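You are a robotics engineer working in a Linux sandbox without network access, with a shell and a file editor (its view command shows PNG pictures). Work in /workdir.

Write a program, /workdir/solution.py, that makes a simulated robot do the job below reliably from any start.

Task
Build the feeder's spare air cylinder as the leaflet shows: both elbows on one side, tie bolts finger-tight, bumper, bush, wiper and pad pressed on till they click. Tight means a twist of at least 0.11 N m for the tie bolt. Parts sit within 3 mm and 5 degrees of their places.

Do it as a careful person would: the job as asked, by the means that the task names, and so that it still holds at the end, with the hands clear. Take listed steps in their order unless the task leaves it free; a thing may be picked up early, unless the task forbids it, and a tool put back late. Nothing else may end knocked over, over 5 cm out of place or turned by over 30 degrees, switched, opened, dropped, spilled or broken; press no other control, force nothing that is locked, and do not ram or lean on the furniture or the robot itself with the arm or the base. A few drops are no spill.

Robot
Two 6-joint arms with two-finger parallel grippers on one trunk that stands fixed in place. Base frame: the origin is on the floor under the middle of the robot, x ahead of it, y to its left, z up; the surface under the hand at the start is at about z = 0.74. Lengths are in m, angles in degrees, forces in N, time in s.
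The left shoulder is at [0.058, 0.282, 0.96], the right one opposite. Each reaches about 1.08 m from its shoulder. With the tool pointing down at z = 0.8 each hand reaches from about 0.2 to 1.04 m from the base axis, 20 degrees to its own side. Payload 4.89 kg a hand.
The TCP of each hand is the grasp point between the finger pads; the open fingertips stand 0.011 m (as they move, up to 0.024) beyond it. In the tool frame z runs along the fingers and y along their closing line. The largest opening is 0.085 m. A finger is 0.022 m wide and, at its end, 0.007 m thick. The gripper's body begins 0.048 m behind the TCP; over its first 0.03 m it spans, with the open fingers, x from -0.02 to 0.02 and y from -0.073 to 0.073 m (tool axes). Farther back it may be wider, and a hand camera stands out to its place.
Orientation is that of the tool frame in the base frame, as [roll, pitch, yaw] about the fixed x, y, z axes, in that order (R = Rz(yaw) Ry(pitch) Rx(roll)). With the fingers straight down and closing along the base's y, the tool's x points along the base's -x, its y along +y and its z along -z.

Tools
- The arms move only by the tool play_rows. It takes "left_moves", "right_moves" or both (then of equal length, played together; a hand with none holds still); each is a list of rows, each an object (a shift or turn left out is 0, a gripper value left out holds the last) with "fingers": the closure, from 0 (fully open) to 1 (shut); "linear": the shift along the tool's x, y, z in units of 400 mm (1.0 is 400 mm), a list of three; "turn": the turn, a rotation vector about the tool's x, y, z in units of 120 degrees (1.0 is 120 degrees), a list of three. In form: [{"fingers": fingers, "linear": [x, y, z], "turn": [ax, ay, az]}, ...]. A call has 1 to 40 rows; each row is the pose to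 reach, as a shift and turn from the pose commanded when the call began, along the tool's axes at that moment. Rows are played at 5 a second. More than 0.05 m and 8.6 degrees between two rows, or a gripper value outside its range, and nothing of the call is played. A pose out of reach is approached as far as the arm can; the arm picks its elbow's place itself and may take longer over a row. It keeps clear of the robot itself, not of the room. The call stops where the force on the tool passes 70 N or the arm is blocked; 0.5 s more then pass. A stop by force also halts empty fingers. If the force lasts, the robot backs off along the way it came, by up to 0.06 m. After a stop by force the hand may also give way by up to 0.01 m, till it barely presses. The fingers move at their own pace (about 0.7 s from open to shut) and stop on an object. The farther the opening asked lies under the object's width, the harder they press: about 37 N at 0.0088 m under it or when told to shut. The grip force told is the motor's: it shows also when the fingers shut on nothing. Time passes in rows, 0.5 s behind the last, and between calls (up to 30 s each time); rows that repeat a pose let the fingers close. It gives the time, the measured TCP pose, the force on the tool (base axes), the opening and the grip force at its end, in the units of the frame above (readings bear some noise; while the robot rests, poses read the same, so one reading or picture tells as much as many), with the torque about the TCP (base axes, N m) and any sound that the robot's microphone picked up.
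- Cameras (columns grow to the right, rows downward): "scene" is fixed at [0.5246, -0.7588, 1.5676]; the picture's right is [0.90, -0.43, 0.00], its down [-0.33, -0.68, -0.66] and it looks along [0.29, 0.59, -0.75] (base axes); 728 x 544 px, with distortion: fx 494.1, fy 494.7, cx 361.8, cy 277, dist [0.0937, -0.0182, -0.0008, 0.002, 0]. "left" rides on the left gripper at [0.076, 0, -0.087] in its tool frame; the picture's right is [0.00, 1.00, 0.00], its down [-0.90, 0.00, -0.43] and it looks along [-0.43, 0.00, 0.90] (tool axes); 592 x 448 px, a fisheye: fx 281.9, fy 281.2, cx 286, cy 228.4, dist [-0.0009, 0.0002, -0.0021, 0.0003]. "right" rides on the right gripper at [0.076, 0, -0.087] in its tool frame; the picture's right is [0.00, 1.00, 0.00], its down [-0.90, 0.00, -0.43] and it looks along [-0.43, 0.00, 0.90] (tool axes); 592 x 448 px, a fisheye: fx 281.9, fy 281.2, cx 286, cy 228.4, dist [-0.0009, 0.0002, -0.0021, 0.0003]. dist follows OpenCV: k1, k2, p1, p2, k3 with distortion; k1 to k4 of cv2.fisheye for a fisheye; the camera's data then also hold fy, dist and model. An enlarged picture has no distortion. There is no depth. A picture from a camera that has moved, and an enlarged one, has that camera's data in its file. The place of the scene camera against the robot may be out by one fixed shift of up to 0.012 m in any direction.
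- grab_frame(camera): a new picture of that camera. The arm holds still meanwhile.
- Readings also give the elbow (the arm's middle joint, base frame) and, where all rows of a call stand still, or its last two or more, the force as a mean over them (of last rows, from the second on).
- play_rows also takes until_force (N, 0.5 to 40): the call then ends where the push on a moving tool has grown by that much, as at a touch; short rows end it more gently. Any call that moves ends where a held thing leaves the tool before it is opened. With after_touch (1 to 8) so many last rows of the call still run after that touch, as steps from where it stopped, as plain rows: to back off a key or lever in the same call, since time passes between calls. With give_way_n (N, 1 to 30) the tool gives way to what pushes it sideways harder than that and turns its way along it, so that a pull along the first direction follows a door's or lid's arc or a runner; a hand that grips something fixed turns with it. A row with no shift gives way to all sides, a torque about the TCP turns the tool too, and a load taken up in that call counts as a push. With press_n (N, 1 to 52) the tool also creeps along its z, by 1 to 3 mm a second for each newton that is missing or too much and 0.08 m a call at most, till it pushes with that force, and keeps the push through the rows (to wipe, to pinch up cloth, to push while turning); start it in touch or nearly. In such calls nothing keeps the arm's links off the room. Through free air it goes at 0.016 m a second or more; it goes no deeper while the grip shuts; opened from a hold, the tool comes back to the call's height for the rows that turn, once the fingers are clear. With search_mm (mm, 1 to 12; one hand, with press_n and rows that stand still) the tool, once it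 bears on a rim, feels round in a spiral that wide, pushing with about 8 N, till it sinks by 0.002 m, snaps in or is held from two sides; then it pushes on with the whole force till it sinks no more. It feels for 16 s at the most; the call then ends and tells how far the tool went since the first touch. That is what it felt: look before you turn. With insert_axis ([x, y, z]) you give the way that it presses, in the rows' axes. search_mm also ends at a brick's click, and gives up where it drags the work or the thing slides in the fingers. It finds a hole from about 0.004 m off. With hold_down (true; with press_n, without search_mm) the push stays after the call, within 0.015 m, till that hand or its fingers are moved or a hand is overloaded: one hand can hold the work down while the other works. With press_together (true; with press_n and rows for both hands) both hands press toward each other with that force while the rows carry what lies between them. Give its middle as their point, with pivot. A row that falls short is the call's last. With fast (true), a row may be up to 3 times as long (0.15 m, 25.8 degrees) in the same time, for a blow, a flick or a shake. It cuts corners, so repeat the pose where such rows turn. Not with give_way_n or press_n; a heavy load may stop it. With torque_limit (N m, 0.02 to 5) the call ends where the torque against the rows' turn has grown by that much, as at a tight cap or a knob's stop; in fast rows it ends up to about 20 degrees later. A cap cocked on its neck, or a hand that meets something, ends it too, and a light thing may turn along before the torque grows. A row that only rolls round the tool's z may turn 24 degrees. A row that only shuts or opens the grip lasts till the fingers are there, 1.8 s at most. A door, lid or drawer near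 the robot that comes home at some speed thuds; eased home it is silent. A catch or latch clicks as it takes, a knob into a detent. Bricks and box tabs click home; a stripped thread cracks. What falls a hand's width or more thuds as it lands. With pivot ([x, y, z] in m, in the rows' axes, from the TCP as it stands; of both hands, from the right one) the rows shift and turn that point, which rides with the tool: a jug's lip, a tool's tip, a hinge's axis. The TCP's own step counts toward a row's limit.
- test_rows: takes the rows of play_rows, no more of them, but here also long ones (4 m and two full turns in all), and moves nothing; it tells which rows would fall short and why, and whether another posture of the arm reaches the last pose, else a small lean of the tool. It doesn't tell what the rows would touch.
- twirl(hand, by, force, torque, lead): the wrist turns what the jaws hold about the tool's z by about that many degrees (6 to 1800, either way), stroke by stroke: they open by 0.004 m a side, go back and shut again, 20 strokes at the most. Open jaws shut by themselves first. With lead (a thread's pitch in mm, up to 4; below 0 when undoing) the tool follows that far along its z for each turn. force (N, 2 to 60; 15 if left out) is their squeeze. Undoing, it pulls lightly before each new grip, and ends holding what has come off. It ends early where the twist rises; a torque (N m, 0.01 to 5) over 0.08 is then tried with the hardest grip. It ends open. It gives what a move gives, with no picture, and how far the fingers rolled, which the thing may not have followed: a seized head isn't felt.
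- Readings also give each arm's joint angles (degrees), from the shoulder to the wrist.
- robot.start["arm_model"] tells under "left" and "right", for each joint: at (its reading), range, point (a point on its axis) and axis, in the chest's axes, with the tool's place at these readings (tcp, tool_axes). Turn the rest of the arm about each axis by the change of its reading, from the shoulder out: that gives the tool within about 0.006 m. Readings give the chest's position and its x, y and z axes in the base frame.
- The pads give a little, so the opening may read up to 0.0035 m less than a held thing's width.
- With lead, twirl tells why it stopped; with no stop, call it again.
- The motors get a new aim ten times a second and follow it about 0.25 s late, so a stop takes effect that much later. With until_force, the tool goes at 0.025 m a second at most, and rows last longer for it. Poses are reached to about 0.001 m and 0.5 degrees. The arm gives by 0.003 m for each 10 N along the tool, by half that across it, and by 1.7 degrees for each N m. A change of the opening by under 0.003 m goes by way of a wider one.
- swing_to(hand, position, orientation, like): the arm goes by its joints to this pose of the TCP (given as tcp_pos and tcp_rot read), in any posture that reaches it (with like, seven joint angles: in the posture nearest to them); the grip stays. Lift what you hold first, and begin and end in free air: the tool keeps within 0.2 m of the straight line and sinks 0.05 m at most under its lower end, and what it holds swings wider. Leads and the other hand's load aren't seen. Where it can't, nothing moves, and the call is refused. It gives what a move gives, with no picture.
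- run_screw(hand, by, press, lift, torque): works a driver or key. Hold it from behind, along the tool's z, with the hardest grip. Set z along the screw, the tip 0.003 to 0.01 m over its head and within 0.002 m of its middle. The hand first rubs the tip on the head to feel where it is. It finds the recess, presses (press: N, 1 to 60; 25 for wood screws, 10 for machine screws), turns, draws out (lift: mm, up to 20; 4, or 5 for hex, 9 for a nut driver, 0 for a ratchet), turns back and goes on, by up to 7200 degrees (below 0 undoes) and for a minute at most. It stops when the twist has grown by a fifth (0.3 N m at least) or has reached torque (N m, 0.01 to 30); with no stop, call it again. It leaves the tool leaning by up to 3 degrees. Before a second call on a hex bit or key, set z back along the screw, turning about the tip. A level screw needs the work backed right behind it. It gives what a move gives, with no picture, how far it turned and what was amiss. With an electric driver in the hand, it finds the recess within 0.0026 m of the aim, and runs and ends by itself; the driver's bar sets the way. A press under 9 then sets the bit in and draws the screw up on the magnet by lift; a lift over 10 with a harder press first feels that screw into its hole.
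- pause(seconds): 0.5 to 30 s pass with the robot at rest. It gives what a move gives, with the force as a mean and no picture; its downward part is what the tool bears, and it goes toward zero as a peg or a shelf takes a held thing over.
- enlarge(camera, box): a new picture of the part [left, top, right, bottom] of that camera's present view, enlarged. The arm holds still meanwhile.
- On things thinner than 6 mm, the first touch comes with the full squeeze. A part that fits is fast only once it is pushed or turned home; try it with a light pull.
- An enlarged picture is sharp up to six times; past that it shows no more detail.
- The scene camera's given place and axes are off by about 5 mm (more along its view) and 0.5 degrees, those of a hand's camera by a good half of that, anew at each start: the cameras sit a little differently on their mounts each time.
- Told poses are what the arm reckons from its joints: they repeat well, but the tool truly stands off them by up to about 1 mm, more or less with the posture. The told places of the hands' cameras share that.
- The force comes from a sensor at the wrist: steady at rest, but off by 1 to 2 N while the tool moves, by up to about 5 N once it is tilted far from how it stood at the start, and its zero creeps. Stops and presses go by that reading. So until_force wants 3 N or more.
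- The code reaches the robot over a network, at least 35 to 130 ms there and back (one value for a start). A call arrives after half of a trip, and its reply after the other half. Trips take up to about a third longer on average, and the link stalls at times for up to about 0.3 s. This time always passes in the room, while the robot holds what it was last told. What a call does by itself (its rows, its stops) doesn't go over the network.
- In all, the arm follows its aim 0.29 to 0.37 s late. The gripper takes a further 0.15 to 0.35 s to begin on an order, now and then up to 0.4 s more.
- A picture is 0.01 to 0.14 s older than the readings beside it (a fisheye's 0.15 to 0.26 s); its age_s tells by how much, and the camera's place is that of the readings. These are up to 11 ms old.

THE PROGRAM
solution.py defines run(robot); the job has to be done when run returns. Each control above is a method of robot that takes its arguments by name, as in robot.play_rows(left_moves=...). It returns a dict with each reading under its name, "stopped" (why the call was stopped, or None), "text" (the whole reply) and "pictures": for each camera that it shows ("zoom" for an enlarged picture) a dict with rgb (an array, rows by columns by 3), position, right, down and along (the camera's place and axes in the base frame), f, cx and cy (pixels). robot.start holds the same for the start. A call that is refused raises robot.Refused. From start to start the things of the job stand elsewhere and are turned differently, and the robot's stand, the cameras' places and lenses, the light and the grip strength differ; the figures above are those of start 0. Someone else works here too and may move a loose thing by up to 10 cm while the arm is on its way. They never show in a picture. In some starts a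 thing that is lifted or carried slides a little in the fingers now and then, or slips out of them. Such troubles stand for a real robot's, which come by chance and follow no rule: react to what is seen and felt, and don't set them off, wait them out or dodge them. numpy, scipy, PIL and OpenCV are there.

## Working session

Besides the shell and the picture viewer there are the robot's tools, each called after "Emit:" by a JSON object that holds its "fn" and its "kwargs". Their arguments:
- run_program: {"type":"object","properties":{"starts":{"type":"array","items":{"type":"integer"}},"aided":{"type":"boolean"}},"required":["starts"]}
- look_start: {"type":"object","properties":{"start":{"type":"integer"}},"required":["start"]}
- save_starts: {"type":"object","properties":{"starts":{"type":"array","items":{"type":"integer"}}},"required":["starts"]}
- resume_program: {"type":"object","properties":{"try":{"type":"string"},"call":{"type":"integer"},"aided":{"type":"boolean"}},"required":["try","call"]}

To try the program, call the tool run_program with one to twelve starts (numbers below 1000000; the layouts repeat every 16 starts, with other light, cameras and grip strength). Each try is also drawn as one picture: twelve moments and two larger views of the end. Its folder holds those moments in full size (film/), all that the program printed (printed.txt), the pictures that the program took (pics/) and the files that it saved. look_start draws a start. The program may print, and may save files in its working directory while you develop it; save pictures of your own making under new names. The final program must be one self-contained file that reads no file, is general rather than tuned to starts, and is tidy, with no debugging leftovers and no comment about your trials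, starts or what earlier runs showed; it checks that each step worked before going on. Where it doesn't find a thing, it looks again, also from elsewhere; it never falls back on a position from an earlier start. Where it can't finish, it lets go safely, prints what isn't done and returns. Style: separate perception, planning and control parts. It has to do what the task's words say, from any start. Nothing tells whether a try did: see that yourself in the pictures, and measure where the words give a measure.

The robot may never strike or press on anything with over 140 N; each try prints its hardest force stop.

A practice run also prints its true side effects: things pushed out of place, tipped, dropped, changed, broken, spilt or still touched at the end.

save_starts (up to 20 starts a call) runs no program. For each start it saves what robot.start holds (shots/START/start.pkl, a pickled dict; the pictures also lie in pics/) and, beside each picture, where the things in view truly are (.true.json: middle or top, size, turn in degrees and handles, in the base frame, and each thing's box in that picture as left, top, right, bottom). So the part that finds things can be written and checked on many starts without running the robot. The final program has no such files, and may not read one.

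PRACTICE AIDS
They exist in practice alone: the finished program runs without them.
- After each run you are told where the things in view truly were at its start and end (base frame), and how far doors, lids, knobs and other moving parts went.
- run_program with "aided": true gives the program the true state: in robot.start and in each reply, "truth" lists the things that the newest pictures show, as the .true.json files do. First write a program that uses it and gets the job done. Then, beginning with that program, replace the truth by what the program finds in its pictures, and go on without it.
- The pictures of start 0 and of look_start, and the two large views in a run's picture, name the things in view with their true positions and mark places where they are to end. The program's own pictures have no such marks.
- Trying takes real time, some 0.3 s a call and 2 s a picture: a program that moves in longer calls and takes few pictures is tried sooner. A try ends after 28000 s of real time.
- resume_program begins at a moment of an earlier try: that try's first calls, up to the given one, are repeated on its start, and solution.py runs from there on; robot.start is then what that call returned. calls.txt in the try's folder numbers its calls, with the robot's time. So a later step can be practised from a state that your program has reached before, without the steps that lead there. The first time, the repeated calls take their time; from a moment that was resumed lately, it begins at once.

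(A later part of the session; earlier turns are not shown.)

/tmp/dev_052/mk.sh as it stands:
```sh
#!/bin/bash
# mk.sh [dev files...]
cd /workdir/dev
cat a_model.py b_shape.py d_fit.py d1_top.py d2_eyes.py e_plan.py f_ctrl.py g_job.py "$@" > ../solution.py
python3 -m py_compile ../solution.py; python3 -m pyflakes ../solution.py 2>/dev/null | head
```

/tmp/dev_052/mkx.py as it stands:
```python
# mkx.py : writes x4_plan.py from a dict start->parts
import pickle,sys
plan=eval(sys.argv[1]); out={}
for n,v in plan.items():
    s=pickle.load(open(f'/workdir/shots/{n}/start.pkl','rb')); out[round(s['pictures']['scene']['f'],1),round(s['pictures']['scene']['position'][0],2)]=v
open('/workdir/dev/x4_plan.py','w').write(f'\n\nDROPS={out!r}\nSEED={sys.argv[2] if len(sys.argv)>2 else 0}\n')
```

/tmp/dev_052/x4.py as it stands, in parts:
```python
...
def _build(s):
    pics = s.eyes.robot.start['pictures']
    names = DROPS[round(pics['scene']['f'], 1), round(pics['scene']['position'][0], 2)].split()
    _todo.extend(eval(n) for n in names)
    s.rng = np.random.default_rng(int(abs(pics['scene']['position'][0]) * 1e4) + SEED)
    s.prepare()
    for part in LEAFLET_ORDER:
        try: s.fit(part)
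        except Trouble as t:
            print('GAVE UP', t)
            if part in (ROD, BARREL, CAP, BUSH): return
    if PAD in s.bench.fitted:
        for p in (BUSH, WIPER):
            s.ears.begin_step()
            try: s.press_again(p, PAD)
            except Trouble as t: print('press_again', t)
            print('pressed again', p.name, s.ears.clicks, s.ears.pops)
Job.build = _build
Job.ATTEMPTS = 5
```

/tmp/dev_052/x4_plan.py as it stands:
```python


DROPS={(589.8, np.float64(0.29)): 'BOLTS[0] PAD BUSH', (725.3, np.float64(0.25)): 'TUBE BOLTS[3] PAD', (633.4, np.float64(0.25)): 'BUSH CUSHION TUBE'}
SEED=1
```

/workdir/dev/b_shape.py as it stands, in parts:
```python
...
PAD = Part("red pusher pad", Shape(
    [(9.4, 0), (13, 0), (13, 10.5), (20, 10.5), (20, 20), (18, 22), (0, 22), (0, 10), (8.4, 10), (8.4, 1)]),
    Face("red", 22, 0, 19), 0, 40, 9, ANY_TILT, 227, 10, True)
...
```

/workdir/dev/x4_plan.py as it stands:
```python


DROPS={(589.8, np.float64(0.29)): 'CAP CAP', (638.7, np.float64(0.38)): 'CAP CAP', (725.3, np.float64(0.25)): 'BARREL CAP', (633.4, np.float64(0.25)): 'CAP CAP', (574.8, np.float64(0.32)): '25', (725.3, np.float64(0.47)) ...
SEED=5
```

View /workdir/pics/m.png

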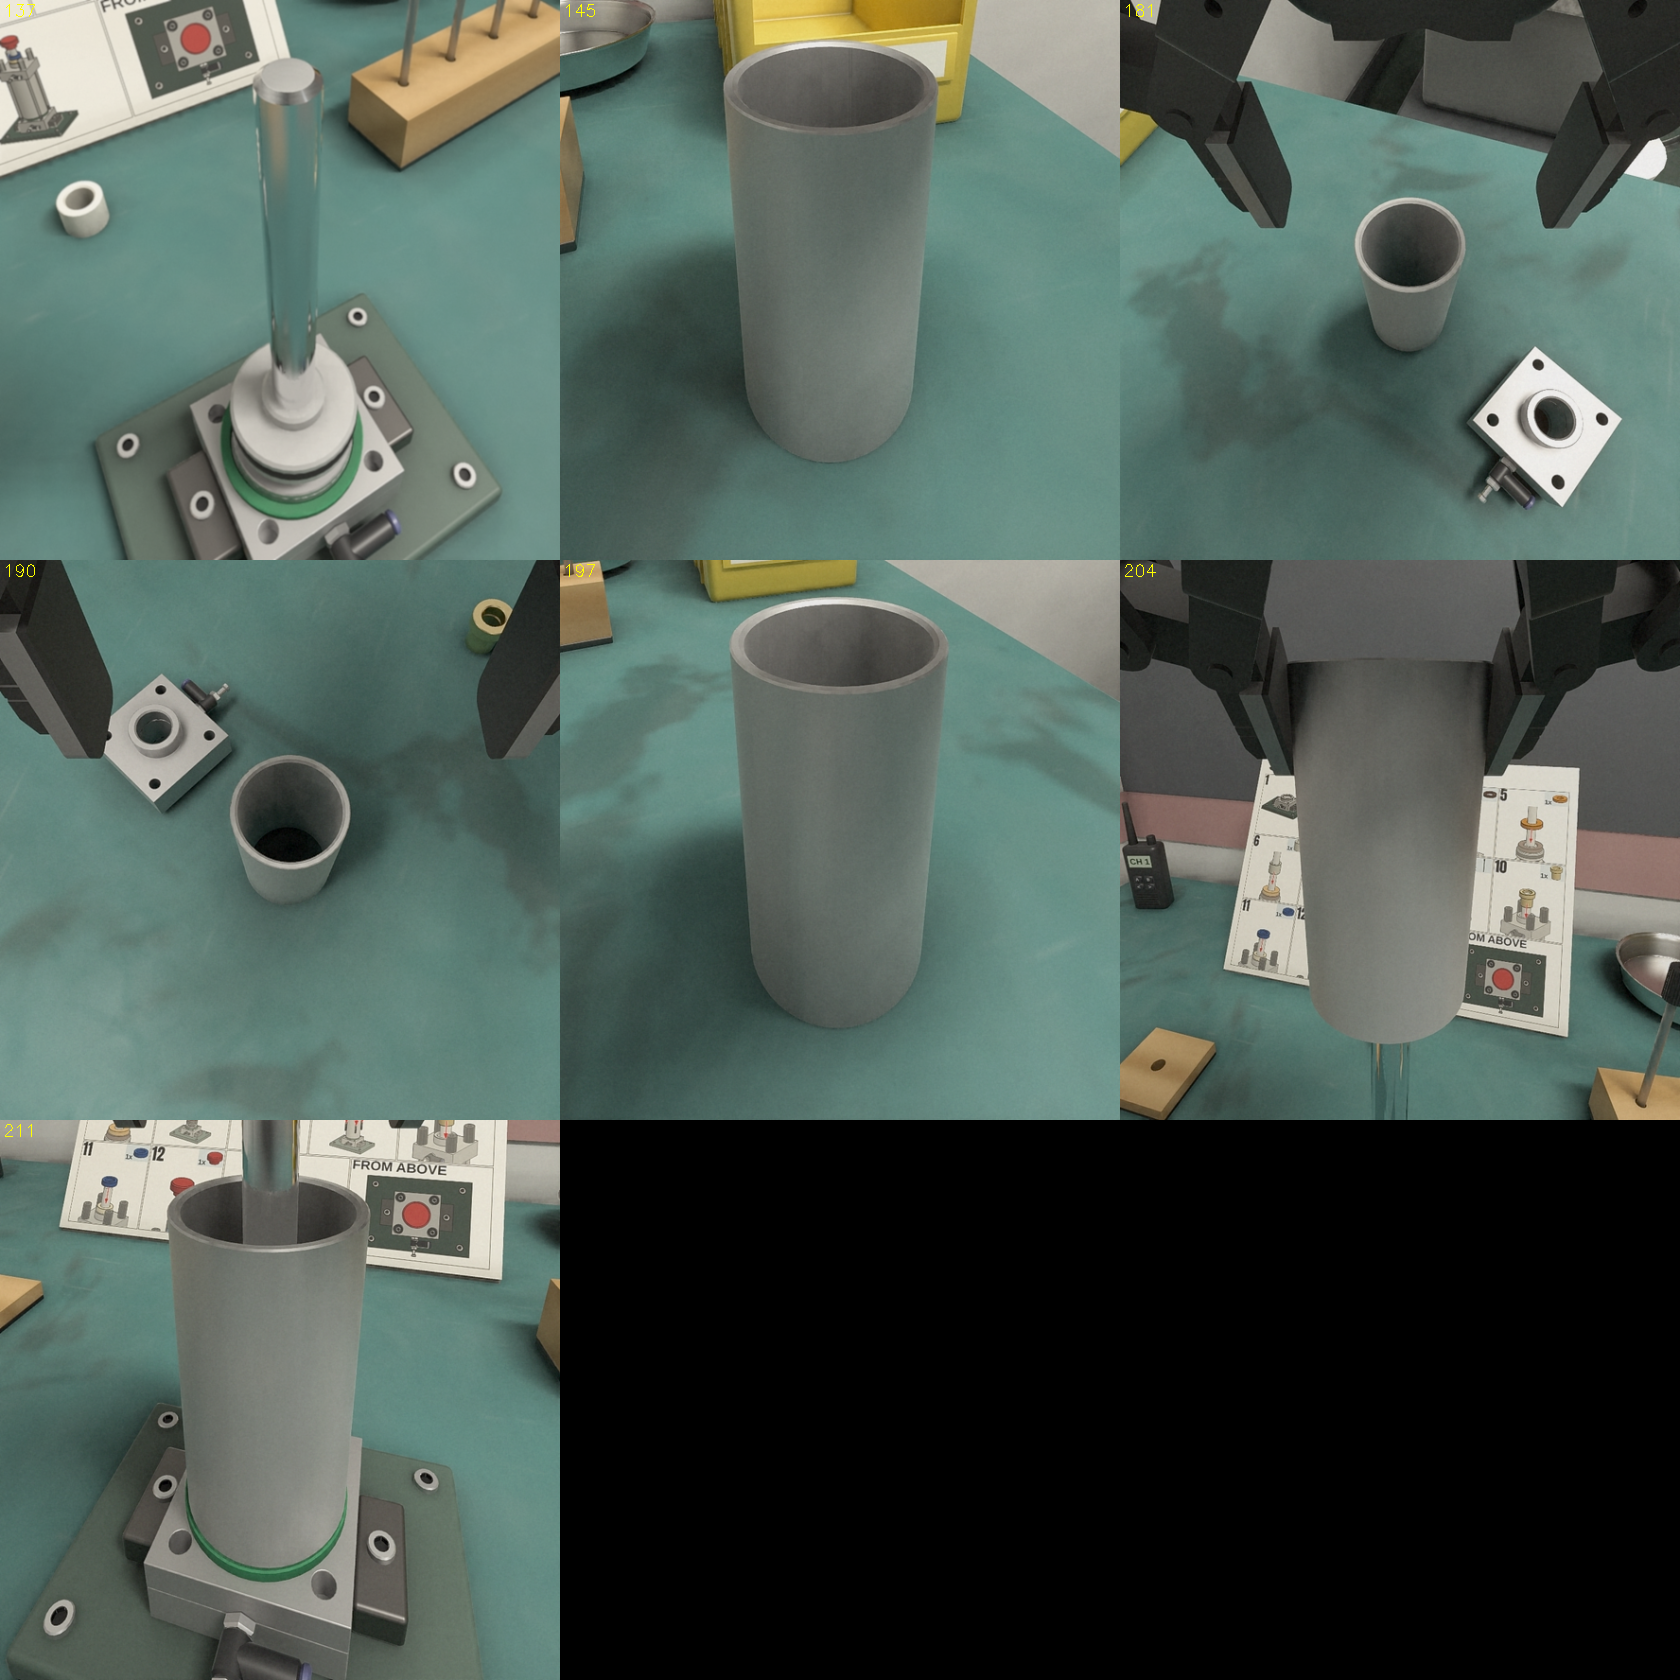

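```bash
cd /workdir; python3 - <<'EOF'
s=open('dev/x4.py').read()
i=s.index("    if PAD in s.bench.fitted:"); j=s.index("Job.build = _build")
open('dev/x4.py','w').write(s[:i]+s[j:].replace('ATTEMPTS = 5','ATTEMPTS = 4'))
EOF
python3 dev/mkx.py "{26:'CAP BOLTS[1] WIPER PAD',20:'SEAL RING BARREL BOLTS[0] BUSH',21:'CUSHION ROD TUBE BOLTS[3] PAD',25:'SEAL BUMPER CAP BOLTS[2] WIPER',27:'ROD RING BARREL BUSH PAD',29:'CUSHION BUMPER TUBE BOLTS[0] BOLTS[3]',30:'SEAL ROD CAP BUSH WIPER',31:'RING TUBE BARREL BOLTS[1] PAD',32:'CUSHION ROD BUMPER BOLTS[2] BUSH',33:'SEAL TUBE CAP WIPER PAD',34:'ROD RING BARREL BOLTS[1] BUSH',35:'CUSHION BUMPER BOLTS[0] WIPER PAD'}" 5; dev/mk.sh rec.py x4_plan.py x4.py spy.py
```

```text
(no output)
```

Emit:
{"fn": "run_program", "kwargs": {"starts": [26,20,21,25,27,29,30,31,32,33,34,35], "aided": true}}

```text
start 26: the program ran to its end; ended at 1603 s after 712 calls; force stops 0; side effects: none; picture: runs/054_start26/film.png
truly, at the start (base frame, m): green seal middle [0.587, 0.269, 0.76], turned -83.0 degrees; black cushion middle [0.62, -0.121, 0.746], turned -127.0 degrees; piston rod middle [0.672, 0.429, 0.833], turned -103.0 degrees; brown sensing ring middle [0.597, 0.189, 0.762], turned -83.0 degrees; white stop tube middle [0.854, 0.02, 0.751], turned 25.0 degrees; barrel middle [0.751, -0.274, 0.795], turned 109.0 degrees; front cap middle [0.52, -0.369, 0.761], turned -12.0 degrees; orange bumper middle [0.606, 0.12, 0.762], turned -83.0 degrees; flanged bush middle [0.987, -0.206, 0.754], turned 6.0 degrees; blue wiper middle [0.613, 0.06, 0.762], turned -83.0 degrees; red pusher pad middle [0.877, -0.302, 0.751], turned -102.0 degrees; tie bolt middle [0.842, -0.069, 0.831], turned -117.0 degrees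; tie bolt middle [0.822, -0.11, 0.831], turned -117.0 degrees; tie bolt middle [0.802, -0.15, 0.831], turned -117.0 degrees; tie bolt middle [0.782, -0.19, 0.831], turned -117.0 degrees; peg board middle [0.6, 0.169, 0.751], turned -83.0 degrees
truly, at the end (base frame, m): green seal middle [0.725, -0.04, 0.782], turned -69.0 degrees; piston rod middle [0.725, -0.04, 0.883], turned -163.0 degrees; barrel middle [0.725, -0.04, 0.84], turned 126.0 degrees; front cap middle [0.711, -0.04, 0.91], turned -90.0 degrees; flanged bush middle [0.725, -0.04, 0.926], turned -25.0 degrees; blue wiper middle [0.725, -0.04, 0.944], turned -57.0 degrees; red pusher pad middle [0.725, -0.04, 0.978], turned -85.0 degrees; tie bolt middle [0.749, -0.016, 0.864], turned -101.0 degrees; tie bolt middle [0.701, -0.016, 0.864], turned 78.0 degrees; tie bolt middle [0.701, -0.064, 0.864], turned -102.0 degrees; tie bolt middle [0.749, -0.064, 0.864], turned -168.0 degrees; peg board middle [0.601, 0.17, 0.751], turned -83.0 degrees
[236] Trying again: the front cap was dropped by the harness.
[334] Trying again: the tie bolt 2 was dropped by the harness.
[528] Trying again: the blue wiper was dropped by the harness.
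[603] Trying again: the red pusher pad was dropped by the harness.
[711] The cylinder is built.
[712] calls 712 real 3326 cpu 403

start 20: the program ran to its end; ended at 2140 s after 1001 calls; force stops 0; side effects: none; picture: runs/054_start20/film.png
truly, at the start (base frame, m): green seal middle [0.737, 0.332, 0.76], turned -100.0 degrees; black cushion middle [0.77, -0.151, 0.746], turned -62.0 degrees; piston rod middle [0.98, 0.271, 0.833], turned -13.0 degrees; brown sensing ring middle [0.722, 0.253, 0.762], turned -100.0 degrees; white stop tube middle [0.831, 0.381, 0.751], turned 145.0 degrees; barrel middle [0.866, 0.078, 0.795], turned 29.0 degrees; front cap middle [0.784, -0.528, 0.761], turned -105.0 degrees; orange bumper middle [0.71, 0.184, 0.762], turned -100.0 degrees; flanged bush middle [0.743, -0.216, 0.754], turned 159.0 degrees; blue wiper middle [0.699, 0.125, 0.762], turned -100.0 degrees; red pusher pad middle [0.766, -0.289, 0.751], turned -35.0 degrees; tie bolt middle [0.894, -0.119, 0.831], turned -64.0 degrees; tie bolt middle [0.914, -0.159, 0.831], turned -64.0 degrees; tie bolt middle [0.933, -0.2, 0.831], turned -64.0 degrees; tie bolt middle [0.953, -0.24, 0.831], turned -64.0 degrees; peg board middle [0.719, 0.233, 0.751], turned -100.0 degrees
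truly, at the end (base frame, m): green seal middle [0.775, -0.04, 0.782], turned -56.0 degrees; piston rod middle [0.776, -0.04, 0.883], turned -44.0 degrees; barrel middle [0.776, -0.04, 0.84], turned -74.0 degrees; front cap middle [0.761, -0.04, 0.91], turned -90.0 degrees; flanged bush middle [0.775, -0.04, 0.926], turned -150.0 degrees; blue wiper middle [0.775, -0.04, 0.944], turned -91.0 degrees; red pusher pad middle [0.776, -0.04, 0.978], turned -21.0 degrees; tie bolt middle [0.751, -0.016, 0.864], turned 15.0 degrees; tie bolt middle [0.799, -0.016, 0.864], turned -19.0 degrees; tie bolt middle [0.751, -0.064, 0.864], turned -11.0 degrees; tie bolt middle [0.799, -0.064, 0.864], turned 42.0 degrees
[82] Trying again: the green seal was dropped by the harness.
[237] Trying again: the green seal does not go home.
[361] Trying again: the brown sensing ring was dropped by the harness.
[448] Trying again: the orange bumper left the fingers.
[541] Trying again: the barrel was dropped by the harness.
[686] Trying again: the tie bolt 1 was dropped by the harness.
[882] Trying again: the flanged bush was dropped by the harness.
[1000] The cylinder is built.
[1001] calls 1001 real 4059 cpu 523

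start 21: the simulator could not run this start; take another

start 25: the program ran to its end; ended at 2098 s after 874 calls; force stops 0; side effects: rm front was dropped, not set down; rm bolt2 was dropped, not set down; picture: runs/054_start25/film.png
truly, at the start (base frame, m): green seal middle [0.775, 0.343, 0.76], turned -90.0 degrees; black cushion middle [0.68, 0.298, 0.746], turned -22.0 degrees; piston rod middle [0.87, 0.147, 0.833], turned -161.0 degrees; brown sensing ring middle [0.774, 0.263, 0.762], turned -90.0 degrees; white stop tube middle [0.865, 0.388, 0.751], turned 165.0 degrees; barrel middle [0.805, -0.133, 0.795], turned 82.0 degrees; front cap middle [0.563, -0.242, 0.761], turned -25.0 degrees; orange bumper middle [0.774, 0.193, 0.762], turned -90.0 degrees; flanged bush middle [0.984, -0.301, 0.754], turned 120.0 degrees; blue wiper middle [0.774, 0.133, 0.762], turned -90.0 degrees; red pusher pad middle [0.929, -0.047, 0.751], turned 11.0 degrees; tie bolt middle [0.776, -0.212, 0.831], turned -70.0 degrees; tie bolt middle [0.791, -0.254, 0.831], turned -70.0 degrees; tie bolt middle [0.807, -0.296, 0.831], turned -70.0 degrees; tie bolt middle [0.822, -0.339, 0.831], turned -70.0 degrees; peg board middle [0.774, 0.243, 0.751], turned -90.0 degrees
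truly, at the end (base frame, m): green seal middle [0.773, 0.263, 0.752], turned -57.0 degrees; piston rod middle [0.775, 0.01, 0.883], turned -161.0 degrees; barrel middle [0.775, 0.009, 0.835], turned 142.0 degrees; front cap middle [0.761, 0.01, 0.905], turned -90.0 degrees; flanged bush middle [0.775, 0.01, 0.921], turned 120.0 degrees; blue wiper middle [0.775, 0.01, 0.939], turned -47.0 degrees; red pusher pad middle [0.775, 0.01, 0.978], turned 12.0 degrees; tie bolt middle [0.799, 0.034, 0.864], turned -145.0 degrees; tie bolt middle [0.751, -0.014, 0.864], turned -26.0 degrees; tie bolt middle [0.751, 0.034, 0.864], turned 125.0 degrees; tie bolt middle [0.799, -0.014, 0.864], turned 35.0 degrees
[82] Trying again: the green seal was dropped by the harness.
[129] Trying again: the green seal was not found.
[175] Trying again: the green seal was not found.
[214] Trying again: there is no room to take the green seal.
[214] GAVE UP the green seal could not be fitted
[292] Trying again: the orange bumper was dropped by the harness.
[407] Trying again: the front cap was dropped by the harness.
[578] Trying again: the tie bolt 3 was dropped by the harness.
[666] Trying again: the tie bolt 4 left the fingers.
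[791] Trying again: the blue wiper was dropped by the harness.
[873] Not done: the green seal is not fitted.
[874] calls 874 real 3956 cpu 558

start 27: the simulator could not run this start; take another

start 29: the simulator could not run this start; take another

start 30: the program ran to its end; ended at 801 s after 334 calls; force stops 0; side effects: none; picture: runs/054_start30/film.png
truly, at the start (base frame, m): green seal middle [0.674, 0.326, 0.76], turned -103.0 degrees; black cushion middle [0.762, 0.519, 0.746], turned -76.0 degrees; piston rod middle [0.891, 0.184, 0.833], turned 137.0 degrees; brown sensing ring middle [0.655, 0.248, 0.762], turned -103.0 degrees; white stop tube middle [0.897, 0.4, 0.751], turned -126.0 degrees; barrel middle [0.893, 0.01, 0.795], turned -32.0 degrees; front cap middle [0.546, 0.0, 0.761], turned -150.0 degrees; orange bumper middle [0.639, 0.18, 0.762], turned -103.0 degrees; flanged bush middle [0.723, -0.11, 0.754], turned -128.0 degrees; blue wiper middle [0.625, 0.121, 0.762], turned -103.0 degrees; red pusher pad middle [0.972, -0.248, 0.751], turned 101.0 degrees; tie bolt middle [0.83, -0.122, 0.831], turned -76.0 degrees; tie bolt middle [0.84, -0.166, 0.831], turned -76.0 degrees; tie bolt middle [0.851, -0.209, 0.831], turned -76.0 degrees; tie bolt middle [0.862, -0.253, 0.831], turned -76.0 degrees; peg board middle [0.651, 0.228, 0.751], turned -103.0 degrees
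truly, at the end (base frame, m): green seal middle [0.775, 0.06, 0.782], turned 17.0 degrees; black cushion middle [0.775, 0.06, 0.793], turned -106.0 degrees; piston rod middle [0.482, 0.255, 0.757], turned -99.0 degrees; brown sensing ring middle [0.656, 0.246, 0.762], turned -104.0 degrees; white stop tube middle [0.897, 0.4, 0.751], turned -126.0 degrees; barrel middle [0.894, 0.01, 0.795], turned -32.0 degrees; front cap middle [0.546, 0.0, 0.761], turned -150.0 degrees; orange bumper middle [0.639, 0.178, 0.762], turned -104.0 degrees; flanged bush middle [0.723, -0.11, 0.754], turned -128.0 degrees; blue wiper middle [0.625, 0.119, 0.762], turned -104.0 degrees; red pusher pad middle [0.972, -0.248, 0.751], turned 101.0 degrees; tie bolt middle [0.83, -0.122, 0.831], turned -76.0 degrees; tie bolt middle [0.84, -0.166, 0.831], turned -76.0 degrees; tie bolt middle [0.851, -0.209, 0.831], turned -76.0 degrees; tie bolt middle [0.862, -0.253, 0.831], turned -76.0 degrees
[82] Trying again: the green seal was dropped by the harness.
[176] Trying again: the piston rod was dropped by the harness.
[251] Trying again: there is no clear way for the hand.
[292] Trying again: there is no clear way for the hand.
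[333] Trying again: there is no clear way for the hand.
[333] GAVE UP the piston rod could not be fitted
[333] Not done: the piston rod is not fitted; the brown sensing ring is not fitted; the orange bumper is not fitted; the white stop tube is not fitted; the barrel is not fitted; the front cap is not fitted; the tie bolt 1 is not fitted; the tie bolt 2 is not fitted; the tie bolt 3 is not fitted; the tie bolt 4 is not fitted; the flanged bush is not fitted; the blue wiper is not fitted; the red pusher pad is not fitted.
[334] calls 334 real 2940 cpu 466

start 31: the simulator could not run this start; take another

start 32: the program ran to its end; ended at 2176 s after 797 calls; force stops 0; side effects: none; picture: runs/054_start32/film.png
truly, at the start (base frame, m): green seal middle [0.752, 0.35, 0.76], turned -84.0 degrees; black cushion middle [0.728, -0.164, 0.746], turned -51.0 degrees; piston rod middle [0.866, 0.105, 0.833], turned -145.0 degrees; brown sensing ring middle [0.76, 0.27, 0.762], turned -84.0 degrees; white stop tube middle [0.706, 0.064, 0.751], turned -139.0 degrees; barrel middle [0.92, -0.18, 0.795], turned 167.0 degrees; front cap middle [0.76, -0.509, 0.761], turned 7.0 degrees; orange bumper middle [0.767, 0.201, 0.762], turned -84.0 degrees; flanged bush middle [0.953, -0.372, 0.754], turned -175.0 degrees; blue wiper middle [0.773, 0.141, 0.762], turned -84.0 degrees; red pusher pad middle [0.573, -0.178, 0.751], turned -144.0 degrees; tie bolt middle [0.797, -0.264, 0.831], turned -109.0 degrees; tie bolt middle [0.782, -0.306, 0.831], turned -109.0 degrees; tie bolt middle [0.767, -0.349, 0.831], turned -109.0 degrees; tie bolt middle [0.753, -0.391, 0.831], turned -109.0 degrees; bolt holder middle [0.774, -0.325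, 0.765], turned -109.0 degrees
truly, at the end (base frame, m): green seal middle [0.775, -0.04, 0.782], turned -72.0 degrees; black cushion middle [0.775, -0.04, 0.793], turned -118.0 degrees; piston rod middle [0.571, -0.35, 0.757], turned -124.0 degrees; brown sensing ring middle [0.761, 0.271, 0.762], turned -85.0 degrees; white stop tube middle [0.706, 0.064, 0.751], turned -139.0 degrees; barrel middle [0.92, -0.18, 0.795], turned 167.0 degrees; front cap middle [0.76, -0.509, 0.761], turned 7.0 degrees; orange bumper middle [0.767, 0.201, 0.762], turned -85.0 degrees; flanged bush middle [0.953, -0.372, 0.754], turned -175.0 degrees; blue wiper middle [0.773, 0.141, 0.762], turned -85.0 degrees; red pusher pad middle [0.573, -0.178, 0.751], turned -144.0 degrees; tie bolt middle [0.797, -0.264, 0.831], turned -109.0 degrees; tie bolt middle [0.782, -0.306, 0.831], turned -109.0 degrees; tie bolt middle [0.767, -0.349, 0.831], turned -109.0 degrees; tie bolt middle [0.753, -0.391, 0.831], turned -109.0 degrees
[103] Trying again: the black cushion was dropped by the harness.
[178] Trying again: the piston rod was dropped by the harness.
[388] Trying again: there is no room to take the piston rod.
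[594] Trying again: there is no room to take the piston rod.
[795] Trying again: there is no room to take the piston rod.
[795] GAVE UP the piston rod could not be fitted
[796] Not done: the piston rod is not fitted; the brown sensing ring is not fitted; the orange bumper is not fitted; the white stop tube is not fitted; the barrel is not fitted; the front cap is not fitted; the tie bolt 1 is not fitted; the tie bolt 2 is not fitted; the tie bolt 3 is not fitted; the tie bolt 4 is not fitted; the flanged bush is not fitted; the blue wiper is not fitted; the red pusher pad is not fitted.
[797] calls 797 real 4506 cpu 996

start 33: the simulator could not run this start; take another

start 34: the simulator could not run this start; take another

start 35: the program ran to its end; ended at 1910 s after 827 calls; force stops 0; side effects: rm pad on the floor; picture: runs/054_start35/film.png
truly, at the start (base frame, m): green seal middle [0.717, 0.354, 0.76], turned -90.0 degrees; black cushion middle [0.716, 0.08, 0.746], turned -79.0 degrees; piston rod middle [0.866, -0.033, 0.833], turned -67.0 degrees; brown sensing ring middle [0.716, 0.274, 0.762], turned -90.0 degrees; white stop tube middle [0.921, 0.081, 0.751], turned -46.0 degrees; barrel middle [0.595, -0.003, 0.795], turned -41.0 degrees; front cap middle [0.584, -0.223, 0.761], turned 145.0 degrees; orange bumper middle [0.716, 0.204, 0.762], turned -90.0 degrees; flanged bush middle [0.62, -0.121, 0.754], turned -98.0 degrees; blue wiper middle [0.715, 0.144, 0.762], turned -90.0 degrees; red pusher pad middle [0.635, -0.414, 0.751], turned 110.0 degrees; tie bolt middle [0.866, -0.168, 0.831], turned -75.0 degrees; tie bolt middle [0.878, -0.211, 0.831], turned -75.0 degrees; tie bolt middle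 [0.889, -0.255, 0.831], turned -75.0 degrees; tie bolt middle [0.901, -0.298, 0.831], turned -75.0 degrees; peg board middle [0.716, 0.254, 0.751], turned -90.0 degrees
truly, at the end (base frame, m): green seal middle [0.725, -0.04, 0.782], turned -77.0 degrees; piston rod middle [0.725, -0.04, 0.883], turned -68.0 degrees; barrel middle [0.725, -0.041, 0.84], turned -56.0 degrees; front cap middle [0.71, -0.04, 0.91], turned -90.0 degrees; flanged bush middle [0.725, -0.04, 0.926], turned -126.0 degrees; blue wiper middle [0.725, -0.04, 0.944], turned -120.0 degrees; red pusher pad middle [0.042, -0.614, 0.011], turned 122.0 degrees; tie bolt middle [0.701, -0.016, 0.864], turned -26.0 degrees; tie bolt middle [0.749, -0.016, 0.864], turned -30.0 degrees; tie bolt middle [0.701, -0.064, 0.864], turned -30.0 degrees; tie bolt middle [0.749, -0.064, 0.864], turned -120.0 degrees
[102] Trying again: the black cushion was dropped by the harness.
[221] Trying again: the orange bumper was dropped by the harness.
[361] Trying again: the tie bolt 1 was dropped by the harness.
[552] Trying again: the flanged bush is not where it was.
[605] Trying again: the blue wiper was dropped by the harness.
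[690] Trying again: the red pusher pad was dropped by the harness.
[737] Trying again: the red pusher pad was not found.
[781] Trying again: the red pusher pad was not found.
[825] Trying again: the red pusher pad was not found.
[825] GAVE UP the red pusher pad could not be fitted
[826] Not done: the red pusher pad is not fitted.
[827] calls 827 real 3657 cpu 471
```

```bash
cd /workdir; ls; ls dev; wc -l dev/[a-g]*_*.py; cat dev/mk.sh; cat dev/nt.sh; ls -d */054* 054* 2>/dev/null
```

```text
__pycache__
dev
pics
runs
shots
solution.py
start0
a_model.py
audit.py
b_shape.py
base.py
cam.py
crop.py
d1_top.py
d2_eyes.py
d_fit.py
dbg.py
e1.py
e2.py
e3.py
e_plan.py
ed.py
f1.py
f10.py
f11.py
f12.py
f13.py
f14.py
f15.py
f16.py
f17.py
f18.py
f19.py
f2.py
f20.py
f21.py
f3.py
f4.py
f5.py
f6.py
f7.py
f8.py
f9.py
f_ctrl.py
fl.py
g.py
g_job.py
j1.py
lay.py
lib.py
m1.py
m2.py
m3.py
mc.py
mk.sh
mkres.py
mkres2.py
mkx.py
mont.py
nt.sh
old
rec.py
res_state.py
show.py
solution_dev_last.py
spy.py
t1.py
t10.py
t11.py
t12.py
t13.py
t14.py
t2.py
t3.py
t4.py
t5.py
t6.py
t7.py
t8.py
t9.py
tq.py
tq2.py
tr.sh
wp.py
x0.py
x1.py
x10.py
x2.py
x3.py
x4.py
x4_plan.py
x5.py
x6.py
x7.py
x8.py
x9.py
   109 dev/a_model.py
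   308 dev/b_shape.py
   204 dev/d1_top.py
   130 dev/d2_eyes.py
   382 dev/d_fit.py
   509 dev/e_plan.py
   325 dev/f_ctrl.py
   385 dev/g_job.py
  2352 total
#!/bin/bash
# mk.sh [dev files...]
cd /workdir/dev
cat a_model.py b_shape.py d_fit.py d1_top.py d2_eyes.py e_plan.py f_ctrl.py g_job.py "$@" > ../solution.py
python3 -m py_compile ../solution.py; python3 -m pyflakes ../solution.py 2>/dev/null | head
#!/bin/bash
# nt.sh run from to  : notes only
grep '^## ' /workdir/runs/$1*/trace.txt | awk -v a=$2 -v b=$3 '{n=substr($2,2,length($2)-2)+0} n>=a && n<=b' | sed -e 's/^## //; s/  */ /g; s/\[ /[/g; s/ \]/]/g; s/\([0-9]\.[0-9]\)[0-9]\([] ]\)\(.*\] [01]\.[0-9]\)/\1\2\3/g' | cut -c1-${4:-200}
runs/054_start20
runs/054_start21
runs/054_start25
runs/054_start26
runs/054_start27
runs/054_start29
runs/054_start30
runs/054_start31
runs/054_start32
runs/054_start33
runs/054_start34
runs/054_start35
```

```bash
cd /workdir; cat dev/g_job.py
```

```text
# ======================================================================================
# The job
# ======================================================================================

class Job:
    """Takes the leaflet's steps in order, and checks each before going on."""

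    ATTEMPTS = 7
    SURVEY_SPOTS = {"left": [(0.58, 0.3), (0.88, 0.3), (0.88, 0.0)], "right": [(0.58, -0.36), (0.88, -0.36), (0.58, -0.02)]}

    def __init__(self, robot):
        self.bench = Bench(BENCH_HEIGHT)
        self.planner = Planner(robot.start, self.bench)
        self.eyes = Eyes(robot, self.bench)
        self.ears = Ears()
        readings = dict(robot.start)
        self.hands = {hand: Hand(robot, hand, readings, self.ears, self.planner) for hand in HANDS}
        self.surveys = 0
        self.first_survey = None
        self.origins = {}
        self.strays = set()
        self.unfinished = []

    def park(self, hand):
        rest = self.planner.rest(hand)
        if np.linalg.norm(self.hands[hand].tool.p - rest.p) > 0.02:
            self.hands[hand].travel(rest)

    def use(self, hand):
        """That hand, with the other one out of its way."""
        self.park(HANDS[1 - HANDS.index(hand)])
        return self.hands[hand]

    # ---- finding things

    def survey(self):
        """Maps the loose things anew, each time from slightly different spots."""
        shift = about_z(130 * self.surveys)[:2, 0] * (0.06 if self.surveys else 0.0)
        self.surveys += 1
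        views = []
        for hand, spots in self.SURVEY_SPOTS.items():
            arm = self.use(hand)
            for spot in spots:
                arm.travel(self.planner.lookout(hand, *(spot + shift)))
                arm.open_wide()
                views.append(self.eyes.wide(arm))
        before = {thing: self.bench.places.pop(thing) for thing in self.bench.loose()}
        survey = Survey(views, self.bench)
        survey.enter_all()
        self.bench.places = {**{thing: frame for thing, frame in before.items() if thing not in BOLTS}, **self.bench.places}
        return survey

    def prepare(self):
        """Maps the bench and calibrates both cameras on the fixture."""
        for hand, arm in self.hands.items():
            arm.glide(self.planner.rest(hand), 0.04)
        survey = self.survey()
        while self.surveys < 3 and not all(thing in self.bench.places for thing in (FIXTURE, *RACKS, *LEAFLET_ORDER)):
            survey = self.survey()
        if FIXTURE not in self.bench.places:
            raise Trouble("the fixture was not found")
        sightings = [self.calibrate(self.use(hand)) for hand in HANDS]
        fixture = Frame(np.mean([sighting.frame.p for sighting in sightings], axis=0),
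                        Rotation.from_matrix([sighting.frame.R for sighting in sightings]).mean().as_matrix())
        for view in survey.views:
            view.frame = view.frame.nudged(self.eyes.mounts[view.hand])
        self.bench.places[FIXTURE] = turned_to_elbow(survey.views, FIXTURE, fixture)
        survey.refine()
        self.first_survey = survey

    def calibrate(self, arm):
        for _ in range(3):
            views = []
            for pose in self.planner.viewpoints(arm.hand, self.bench.fixture.p + 0.04 * UP):
                arm.travel(pose)
                views.append(self.eyes.close_up(arm, FIXTURE.shape, self.bench.fixture, 0.016, (0.035, 1)))
            sighting = self.eyes.calibrate(arm.hand, views)
            if sighting.support > 0.5:
                self.bench.places[FIXTURE] = sighting.frame
                return sighting
        raise Trouble("the fixture could not be measured")

    def search_seat(self, arm, part):
        """Looks for the part on the assembly from two sides, and maps it if it is there; tells whether it is."""
        for pose in list(self.planner.viewpoints(arm.hand, self.bench.seat(part).p + part.grip * MM * UP))[:2]:
            arm.travel(pose)
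            arm.open_wide()
            sighting = self.eyes.at_seat(arm, part)
            if sighting.support > SURE and self.bench.threaded(part, sighting.frame):
                self.bench.places[part] = sighting.frame
                return True
        self.bench.places.pop(part, None)
        return False

    def examine(self, part, spot, topward=UP):
        """Looks at a spot from all sides, and maps the part if it lies there; tells whether it does."""
        arm, views = self.use("left" if spot[1] > 0 else "right"), []
        for pose in list(self.planner.viewpoints(arm.hand, spot)):
            arm.travel(pose)
            arm.open_wide()
            views.append(self.eyes.around(arm, part, spot))
        self.bench.places.pop(part, None)
        frame = measure_fallen(views, part, spot, self.bench, topward)
        if frame:
            self.bench.places[part] = frame
        return frame is not None

    def search(self, part, survey):
        """Looks for a part that may have fallen: where the survey hints at it, where it came from, on the assembly.

        One that has toppled is taken to lie with its top away from where it came from.
        """
        mapped, origin, seat = ([frame.to_world(part.shape.heart)] if frame else [] for frame in (
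            self.bench.places.get(part), self.origins.get(part), part is CAP and self.bench.seat(part)))
        found = any(self.examine(part, spot, sum((spot - start) * [1, 1, 0] for start in origin) + 0.05 * UP)
                    for spot in mapped + survey.hints(self.first_survey, part) + origin + seat)
        if not (found or self.search_seat(self.use("right"), part)):
            raise Trouble(f"the {part.name} was not found")
        survey.enter_surroundings()

    def locate(self, part):
        """Makes sure that the part, and what stands round it, are where the map has them."""
        frame = self.bench.places.get(part)
        if frame and self.bench.threaded(part, frame):
            if part not in self.strays or self.search_seat(self.use("right"), part):
                return
        elif frame and part not in self.strays:
            arm = self.use("left" if frame.p[1] > 0 else "right")
            arm.travel(self.planner.lookout(arm.hand, frame.p[0] - 0.02, frame.p[1]))
            gone = self.eyes.missing(self.eyes.wide(arm))
            if not gone:
                return
            for thing in gone:
                del self.bench.places[thing]
        survey = self.survey()
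        if part not in self.bench.places or (part in self.strays and part not in BOLTS):
            self.search(part, survey)

    def sight(self, arm, part):
        """Measures the part from just above it."""
        sighting = self.eyes.standing(arm, part)
        if sighting.support < 0.5:
            del self.bench.places[part]
            raise Trouble(f"the {part.name} is not where it was")
        leaning_seal = part is SEAL and sighting.frame.lean > 4
        self.bench.places[part] = downhill(sighting.frame) if leaning_seal else sighting.frame
        return self.bench.places[part]

    # ---- fetching a part

    def prise_seal(self):
        """The seal sits too close round its peg to be gripped till one side of it is lifted."""
        way = self.planner.prising(self.bench.places[SEAL])
        if way is None:
            raise Trouble("there is no room to get at the seal")
        arm, side = self.use(way.hand), np.sign(way.tilt)
        arm.set_opening(way.opening)
        arm.travel(prising_pose(self.bench.places[SEAL], way.yaw, side, 34, 30))
        frame = self.sight(arm, SEAL)
        if self.bench.on_peg(frame):
            self.bench.places[SEAL] = prised(frame, way.yaw, side)
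            arm.prise(frame, way)

    def take(self, part, grasp):
        """Grips the part and, unless it is on the assembly already, lifts it clear."""
        arm, planned = self.use(grasp.hand), grasp.tool(part, self.bench.places[part])
        arm.set_opening(grasp.opening)
        arm.travel(planned.shifted((overlap(part, self.bench.places[part], planned) + 0.028) * UP))
        frame = self.sight(arm, part)
        turned = np.degrees(Rotation.from_matrix(planned.R.T @ grasp.tool(part, frame).R).magnitude())
        if turned > 20 or (part is SEAL and self.bench.on_peg(frame)) or not self.planner.still_clear(part, frame, grasp):
            raise Trouble(f"the {part.name} does not lie as expected")
        arm.grip(part, frame, grasp, lightly=part.clicks and self.bench.threaded(part, frame))
        del self.bench.places[part]
        if not self.bench.threaded(part, frame):
            self.origins[part] = frame
        if part is SEAL or not self.bench.threaded(part, frame):
            arm.lift(lift_for(part) * (frame.axis if part in BOLTS and frame.lean < TOPPLED else UP))
        return arm

    def set_down(self, arm, frame):
        part = arm.part
        arm.travel(arm.carrying(frame.shifted(lift_for(part) * UP)))
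        if part in BOLTS and frame.lean < TOPPLED:
            arm.lower(frame, -4, 4)
        else:
            arm.peck(frame, np.zeros(3), 20, -4)
        self.bench.places[part] = frame
        arm.withdraw()

    def fetch(self, part):
        """Takes the part in a way that lets it be fitted; gives the hand and the seat, turned to suit."""
        if part is SEAL and self.bench.on_peg(self.bench.places[part]):
            self.prise_seal()
        for _ in range(5):
            _, take, fit = self.planner.transfer(part, self.bench.places[part])
            if take:
                return self.take(part, take), self.bench.seat(part) @ upright([0, 0, 0], fit.yaw - take.yaw)
            take, place = self.planner.detour(part, self.bench.places[part]) or (None, None)
            if take is None:
                break
            self.set_down(self.take(part, take), place)
            if place.lean > TOPPLED and not self.examine(part, place.to_world(part.shape.heart), place.axis + 0.5 * UP):
                raise Trouble(f"the {part.name} did not stay where it was put")
        raise Trouble(f"there is no room to take the {part.name}")

    # ---- fitting a part

    def regauge(self, arm):
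        """Measures how the part sits in the fingers."""
        sighting, view = self.eyes.in_hand(arm)
        if sighting.score > 0.65:
            if sighting.frame.lean > 12 and arm.part not in BOLTS:
                raise Trouble(f"the {arm.part.name} sits askew in the fingers")
            arm.hold = arm.tool.inverse() @ sighting.frame
        return view

    def insert(self, arm, seat, anew):
        """Brings the held part down to its seat: from where it is if that is on the way, else from above."""
        part = arm.part
        pushed = part.clicks and part is not WIPER
        depth, home = (4, 6 if pushed else WIPER_LEFT) if part.clicks else (-4, 13 if part is SEAL else 2.2)
        turned = part is CAP and abs(wrapped(arm.held.heading - seat.heading)) > 20
        for from_above in (anew or turned or not self.bench.threaded(part, arm.held), True):
            if from_above:
                arm.travel(arm.carrying(seat.shifted((part.entry * MM + HOVER) * UP)))
                view = self.regauge(arm)
                if part in BOLTS and not arm.lower(seat.shifted(self.eyes.bolt_hole(arm, view)), part.entry - 8, part.entry - 4):
                    continue
            if pushed:
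                arm.slacken()
            if arm.lower(seat, depth, home):
                if pushed and not arm.clicked():
                    arm.push_home(seat)
                return
        raise Trouble(f"the {part.name} does not go home")

    def tamp_seal(self, arm):
        yaw, opening = tool_angles(arm.aim.R)[0], 0.052
        place = self.bench.seat(SEAL).p + (SEAL.shape.height + fingertip(opening)) * UP
        for turn in (0, -90 * np.sign(yaw or 1)):
            arm.tamp(Frame(place, tool_turn(yaw + turn, 0)), opening, [6])

    def confirm(self, arm, part):
        """Looks whether the part that was let go sits on its seat."""
        sighting = self.eyes.at_seat(arm, part)
        if part is SEAL and self.bench.threaded(part, sighting.frame) and not self.bench.seated(part, sighting.frame):
            self.tamp_seal(arm)
            sighting = self.eyes.at_seat(arm, part)
        if sighting.support > SURE:
            self.bench.places[part] = sighting.frame
        elif not self.search_seat(arm, part):
            raise Trouble(f"the {part.name} is not on the assembly")
        if not self.bench.seated(part, self.bench.places[part]):
            raise Trouble(f"the {part.name} does not sit right")
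        if part.clicks:
            raise NoClick(f"the {part.name} has not clicked")

    def press_again(self, part, above):
        """Grips a part that may have sprung loose under a later one, and pushes it home."""
        seat, grasp = self.bench.seat(part), self.planner.regripping(part, above)
        if grasp is None:
            raise Trouble(f"there is no room to press the {part.name} again")
        arm, rise = self.use(grasp.hand), part.entry * MM + HOVER
        arm.set_opening(grasp.opening)
        arm.travel(grasp.tool(part, seat).shifted(rise * UP))
        arm.grip(part, seat, grasp, lightly=True)
        arm.push_home(seat.shifted(-0.002 * UP))
        arm.let_go(grasp.opening)
        arm.rise(rise)

    def attempt(self, part, anew=False):
        arm, seat = self.fetch(part)
        self.insert(arm, seat, anew)
        self.bench.places[part] = self.bench.seat(part)
        on_top = arm.tool.shifted((overlap(part, arm.held, arm.tool) + (5 - arm.height_over(seat)) * MM) * UP)
        arm.withdraw()
        for beneath in CLICKED_BENEATH.get(part, ()):
            if self.ears.pops and self.ears.balance < part.clicks:
                self.press_again(beneath, part)
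        if part.clicks and not arm.clicked():
            self.use(arm.hand).tamp(on_top, max(part.width - 14, 20) * MM, [12, 18])
        if not (part.clicks and arm.clicked()):
            self.confirm(arm, part)

    def take_off_overturned(self, part):
        """Puts a ring that may have fallen upside down back on the bench: its faces look alike, but only one clicks."""
        grasp = self.planner.transfer(part, self.bench.places[part])[1]
        place = grasp and self.planner.putting_down(part, grasp)
        if place is None:
            raise Trouble(f"there is no room to turn the {part.name} over")
        arm = self.take(part, grasp)
        arm.shut()
        arm.lift((part.entry * MM + HOVER) * UP)
        self.set_down(arm, place)
        self.bench.places[part] = reversed_ends(part, place)

    def fell_home(self, part):
        """Whether a part that was lost has been found right on its seat, with nothing more to be done to it."""
        return (part in self.strays and part is not CAP and self.ears.balance >= part.clicks
                and self.bench.seated(part, self.bench.places[part]))

    def free_hands(self):
        """Puts down what a hand still holds, and notes where a part that it has lost may be."""
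        for arm in self.hands.values():
            part = arm.part
            if part is None:
                continue
            if arm.holds(part, arm.grasp):
                origin = self.origins.get(part) or upright(self.planner.free_spots(arm.hand, part)[0])
                pegged = part.foot and part not in BOLTS
                self.set_down(arm, pegged and self.planner.putting_down(part, arm.grasp) or origin)
                continue
            self.strays.add(part)
            if np.linalg.norm((arm.held.p - self.bench.seat(part).p)[:2]) < 0.012:
                self.bench.places[part] = self.bench.seat(part)
            arm.let_go()

    def fit(self, part):
        self.ears.begin_step()
        overturned = False
        for attempt in range(self.ATTEMPTS):
            if attempt == 3:
                self.strays.add(part)
            try:
                self.free_hands()
                if overturned:
                    self.take_off_overturned(part)
                else:
                    self.locate(part)
                if not self.fell_home(part):
                    self.attempt(part)
                return self.bench.enter_fitted(part)
            except Trouble as trouble:
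                print(f"Trying again: {trouble}.")
                overturned = isinstance(trouble, NoClick) and part.shape.reversible and part in self.strays and not overturned
        raise Trouble(f"the {part.name} could not be fitted")

    def reset(self, bolt):
        """Draws a bolt that does not bite and sets it in anew."""
        self.bench.fitted.discard(bolt)
        try:
            self.attempt(bolt, anew=True)
            self.bench.enter_fitted(bolt)
        except Trouble:
            self.fit(bolt)

    def tighten(self, bolt):
        for turn in range(4):
            if turn == 2:
                self.reset(bolt)
            try:
                grasp = self.planner.turning(bolt)
                if grasp is None:
                    raise Trouble(f"no hand can turn {bolt.name}")
                return self.use(grasp.hand).tighten(bolt, self.bench.seat(bolt), grasp)
            except Trouble as trouble:
                print(f"Trying again: {trouble}.")
        self.unfinished.append(f"{bolt.name} is not tight")

    def build(self):
        self.prepare()
        for part in LEAFLET_ORDER:
            self.fit(part)
            if part is BOLTS[-1]:
                for bolt in BOLTS:
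                    self.tighten(bolt)

    def leave(self):
        self.free_hands()
        for hand in HANDS:
            self.park(hand)


def run(robot):
    job = Job(robot)
    for stage in (job.build, job.leave):
        try:
            stage()
        except Trouble as trouble:
            print(f"Stopped: {trouble}.")
    undone = [f"the {part.name} is not fitted" for part in LEAFLET_ORDER if part not in job.bench.fitted] + job.unfinished
    print("Not done: " + "; ".join(undone) + "." if undone else "The cylinder is built.")
```

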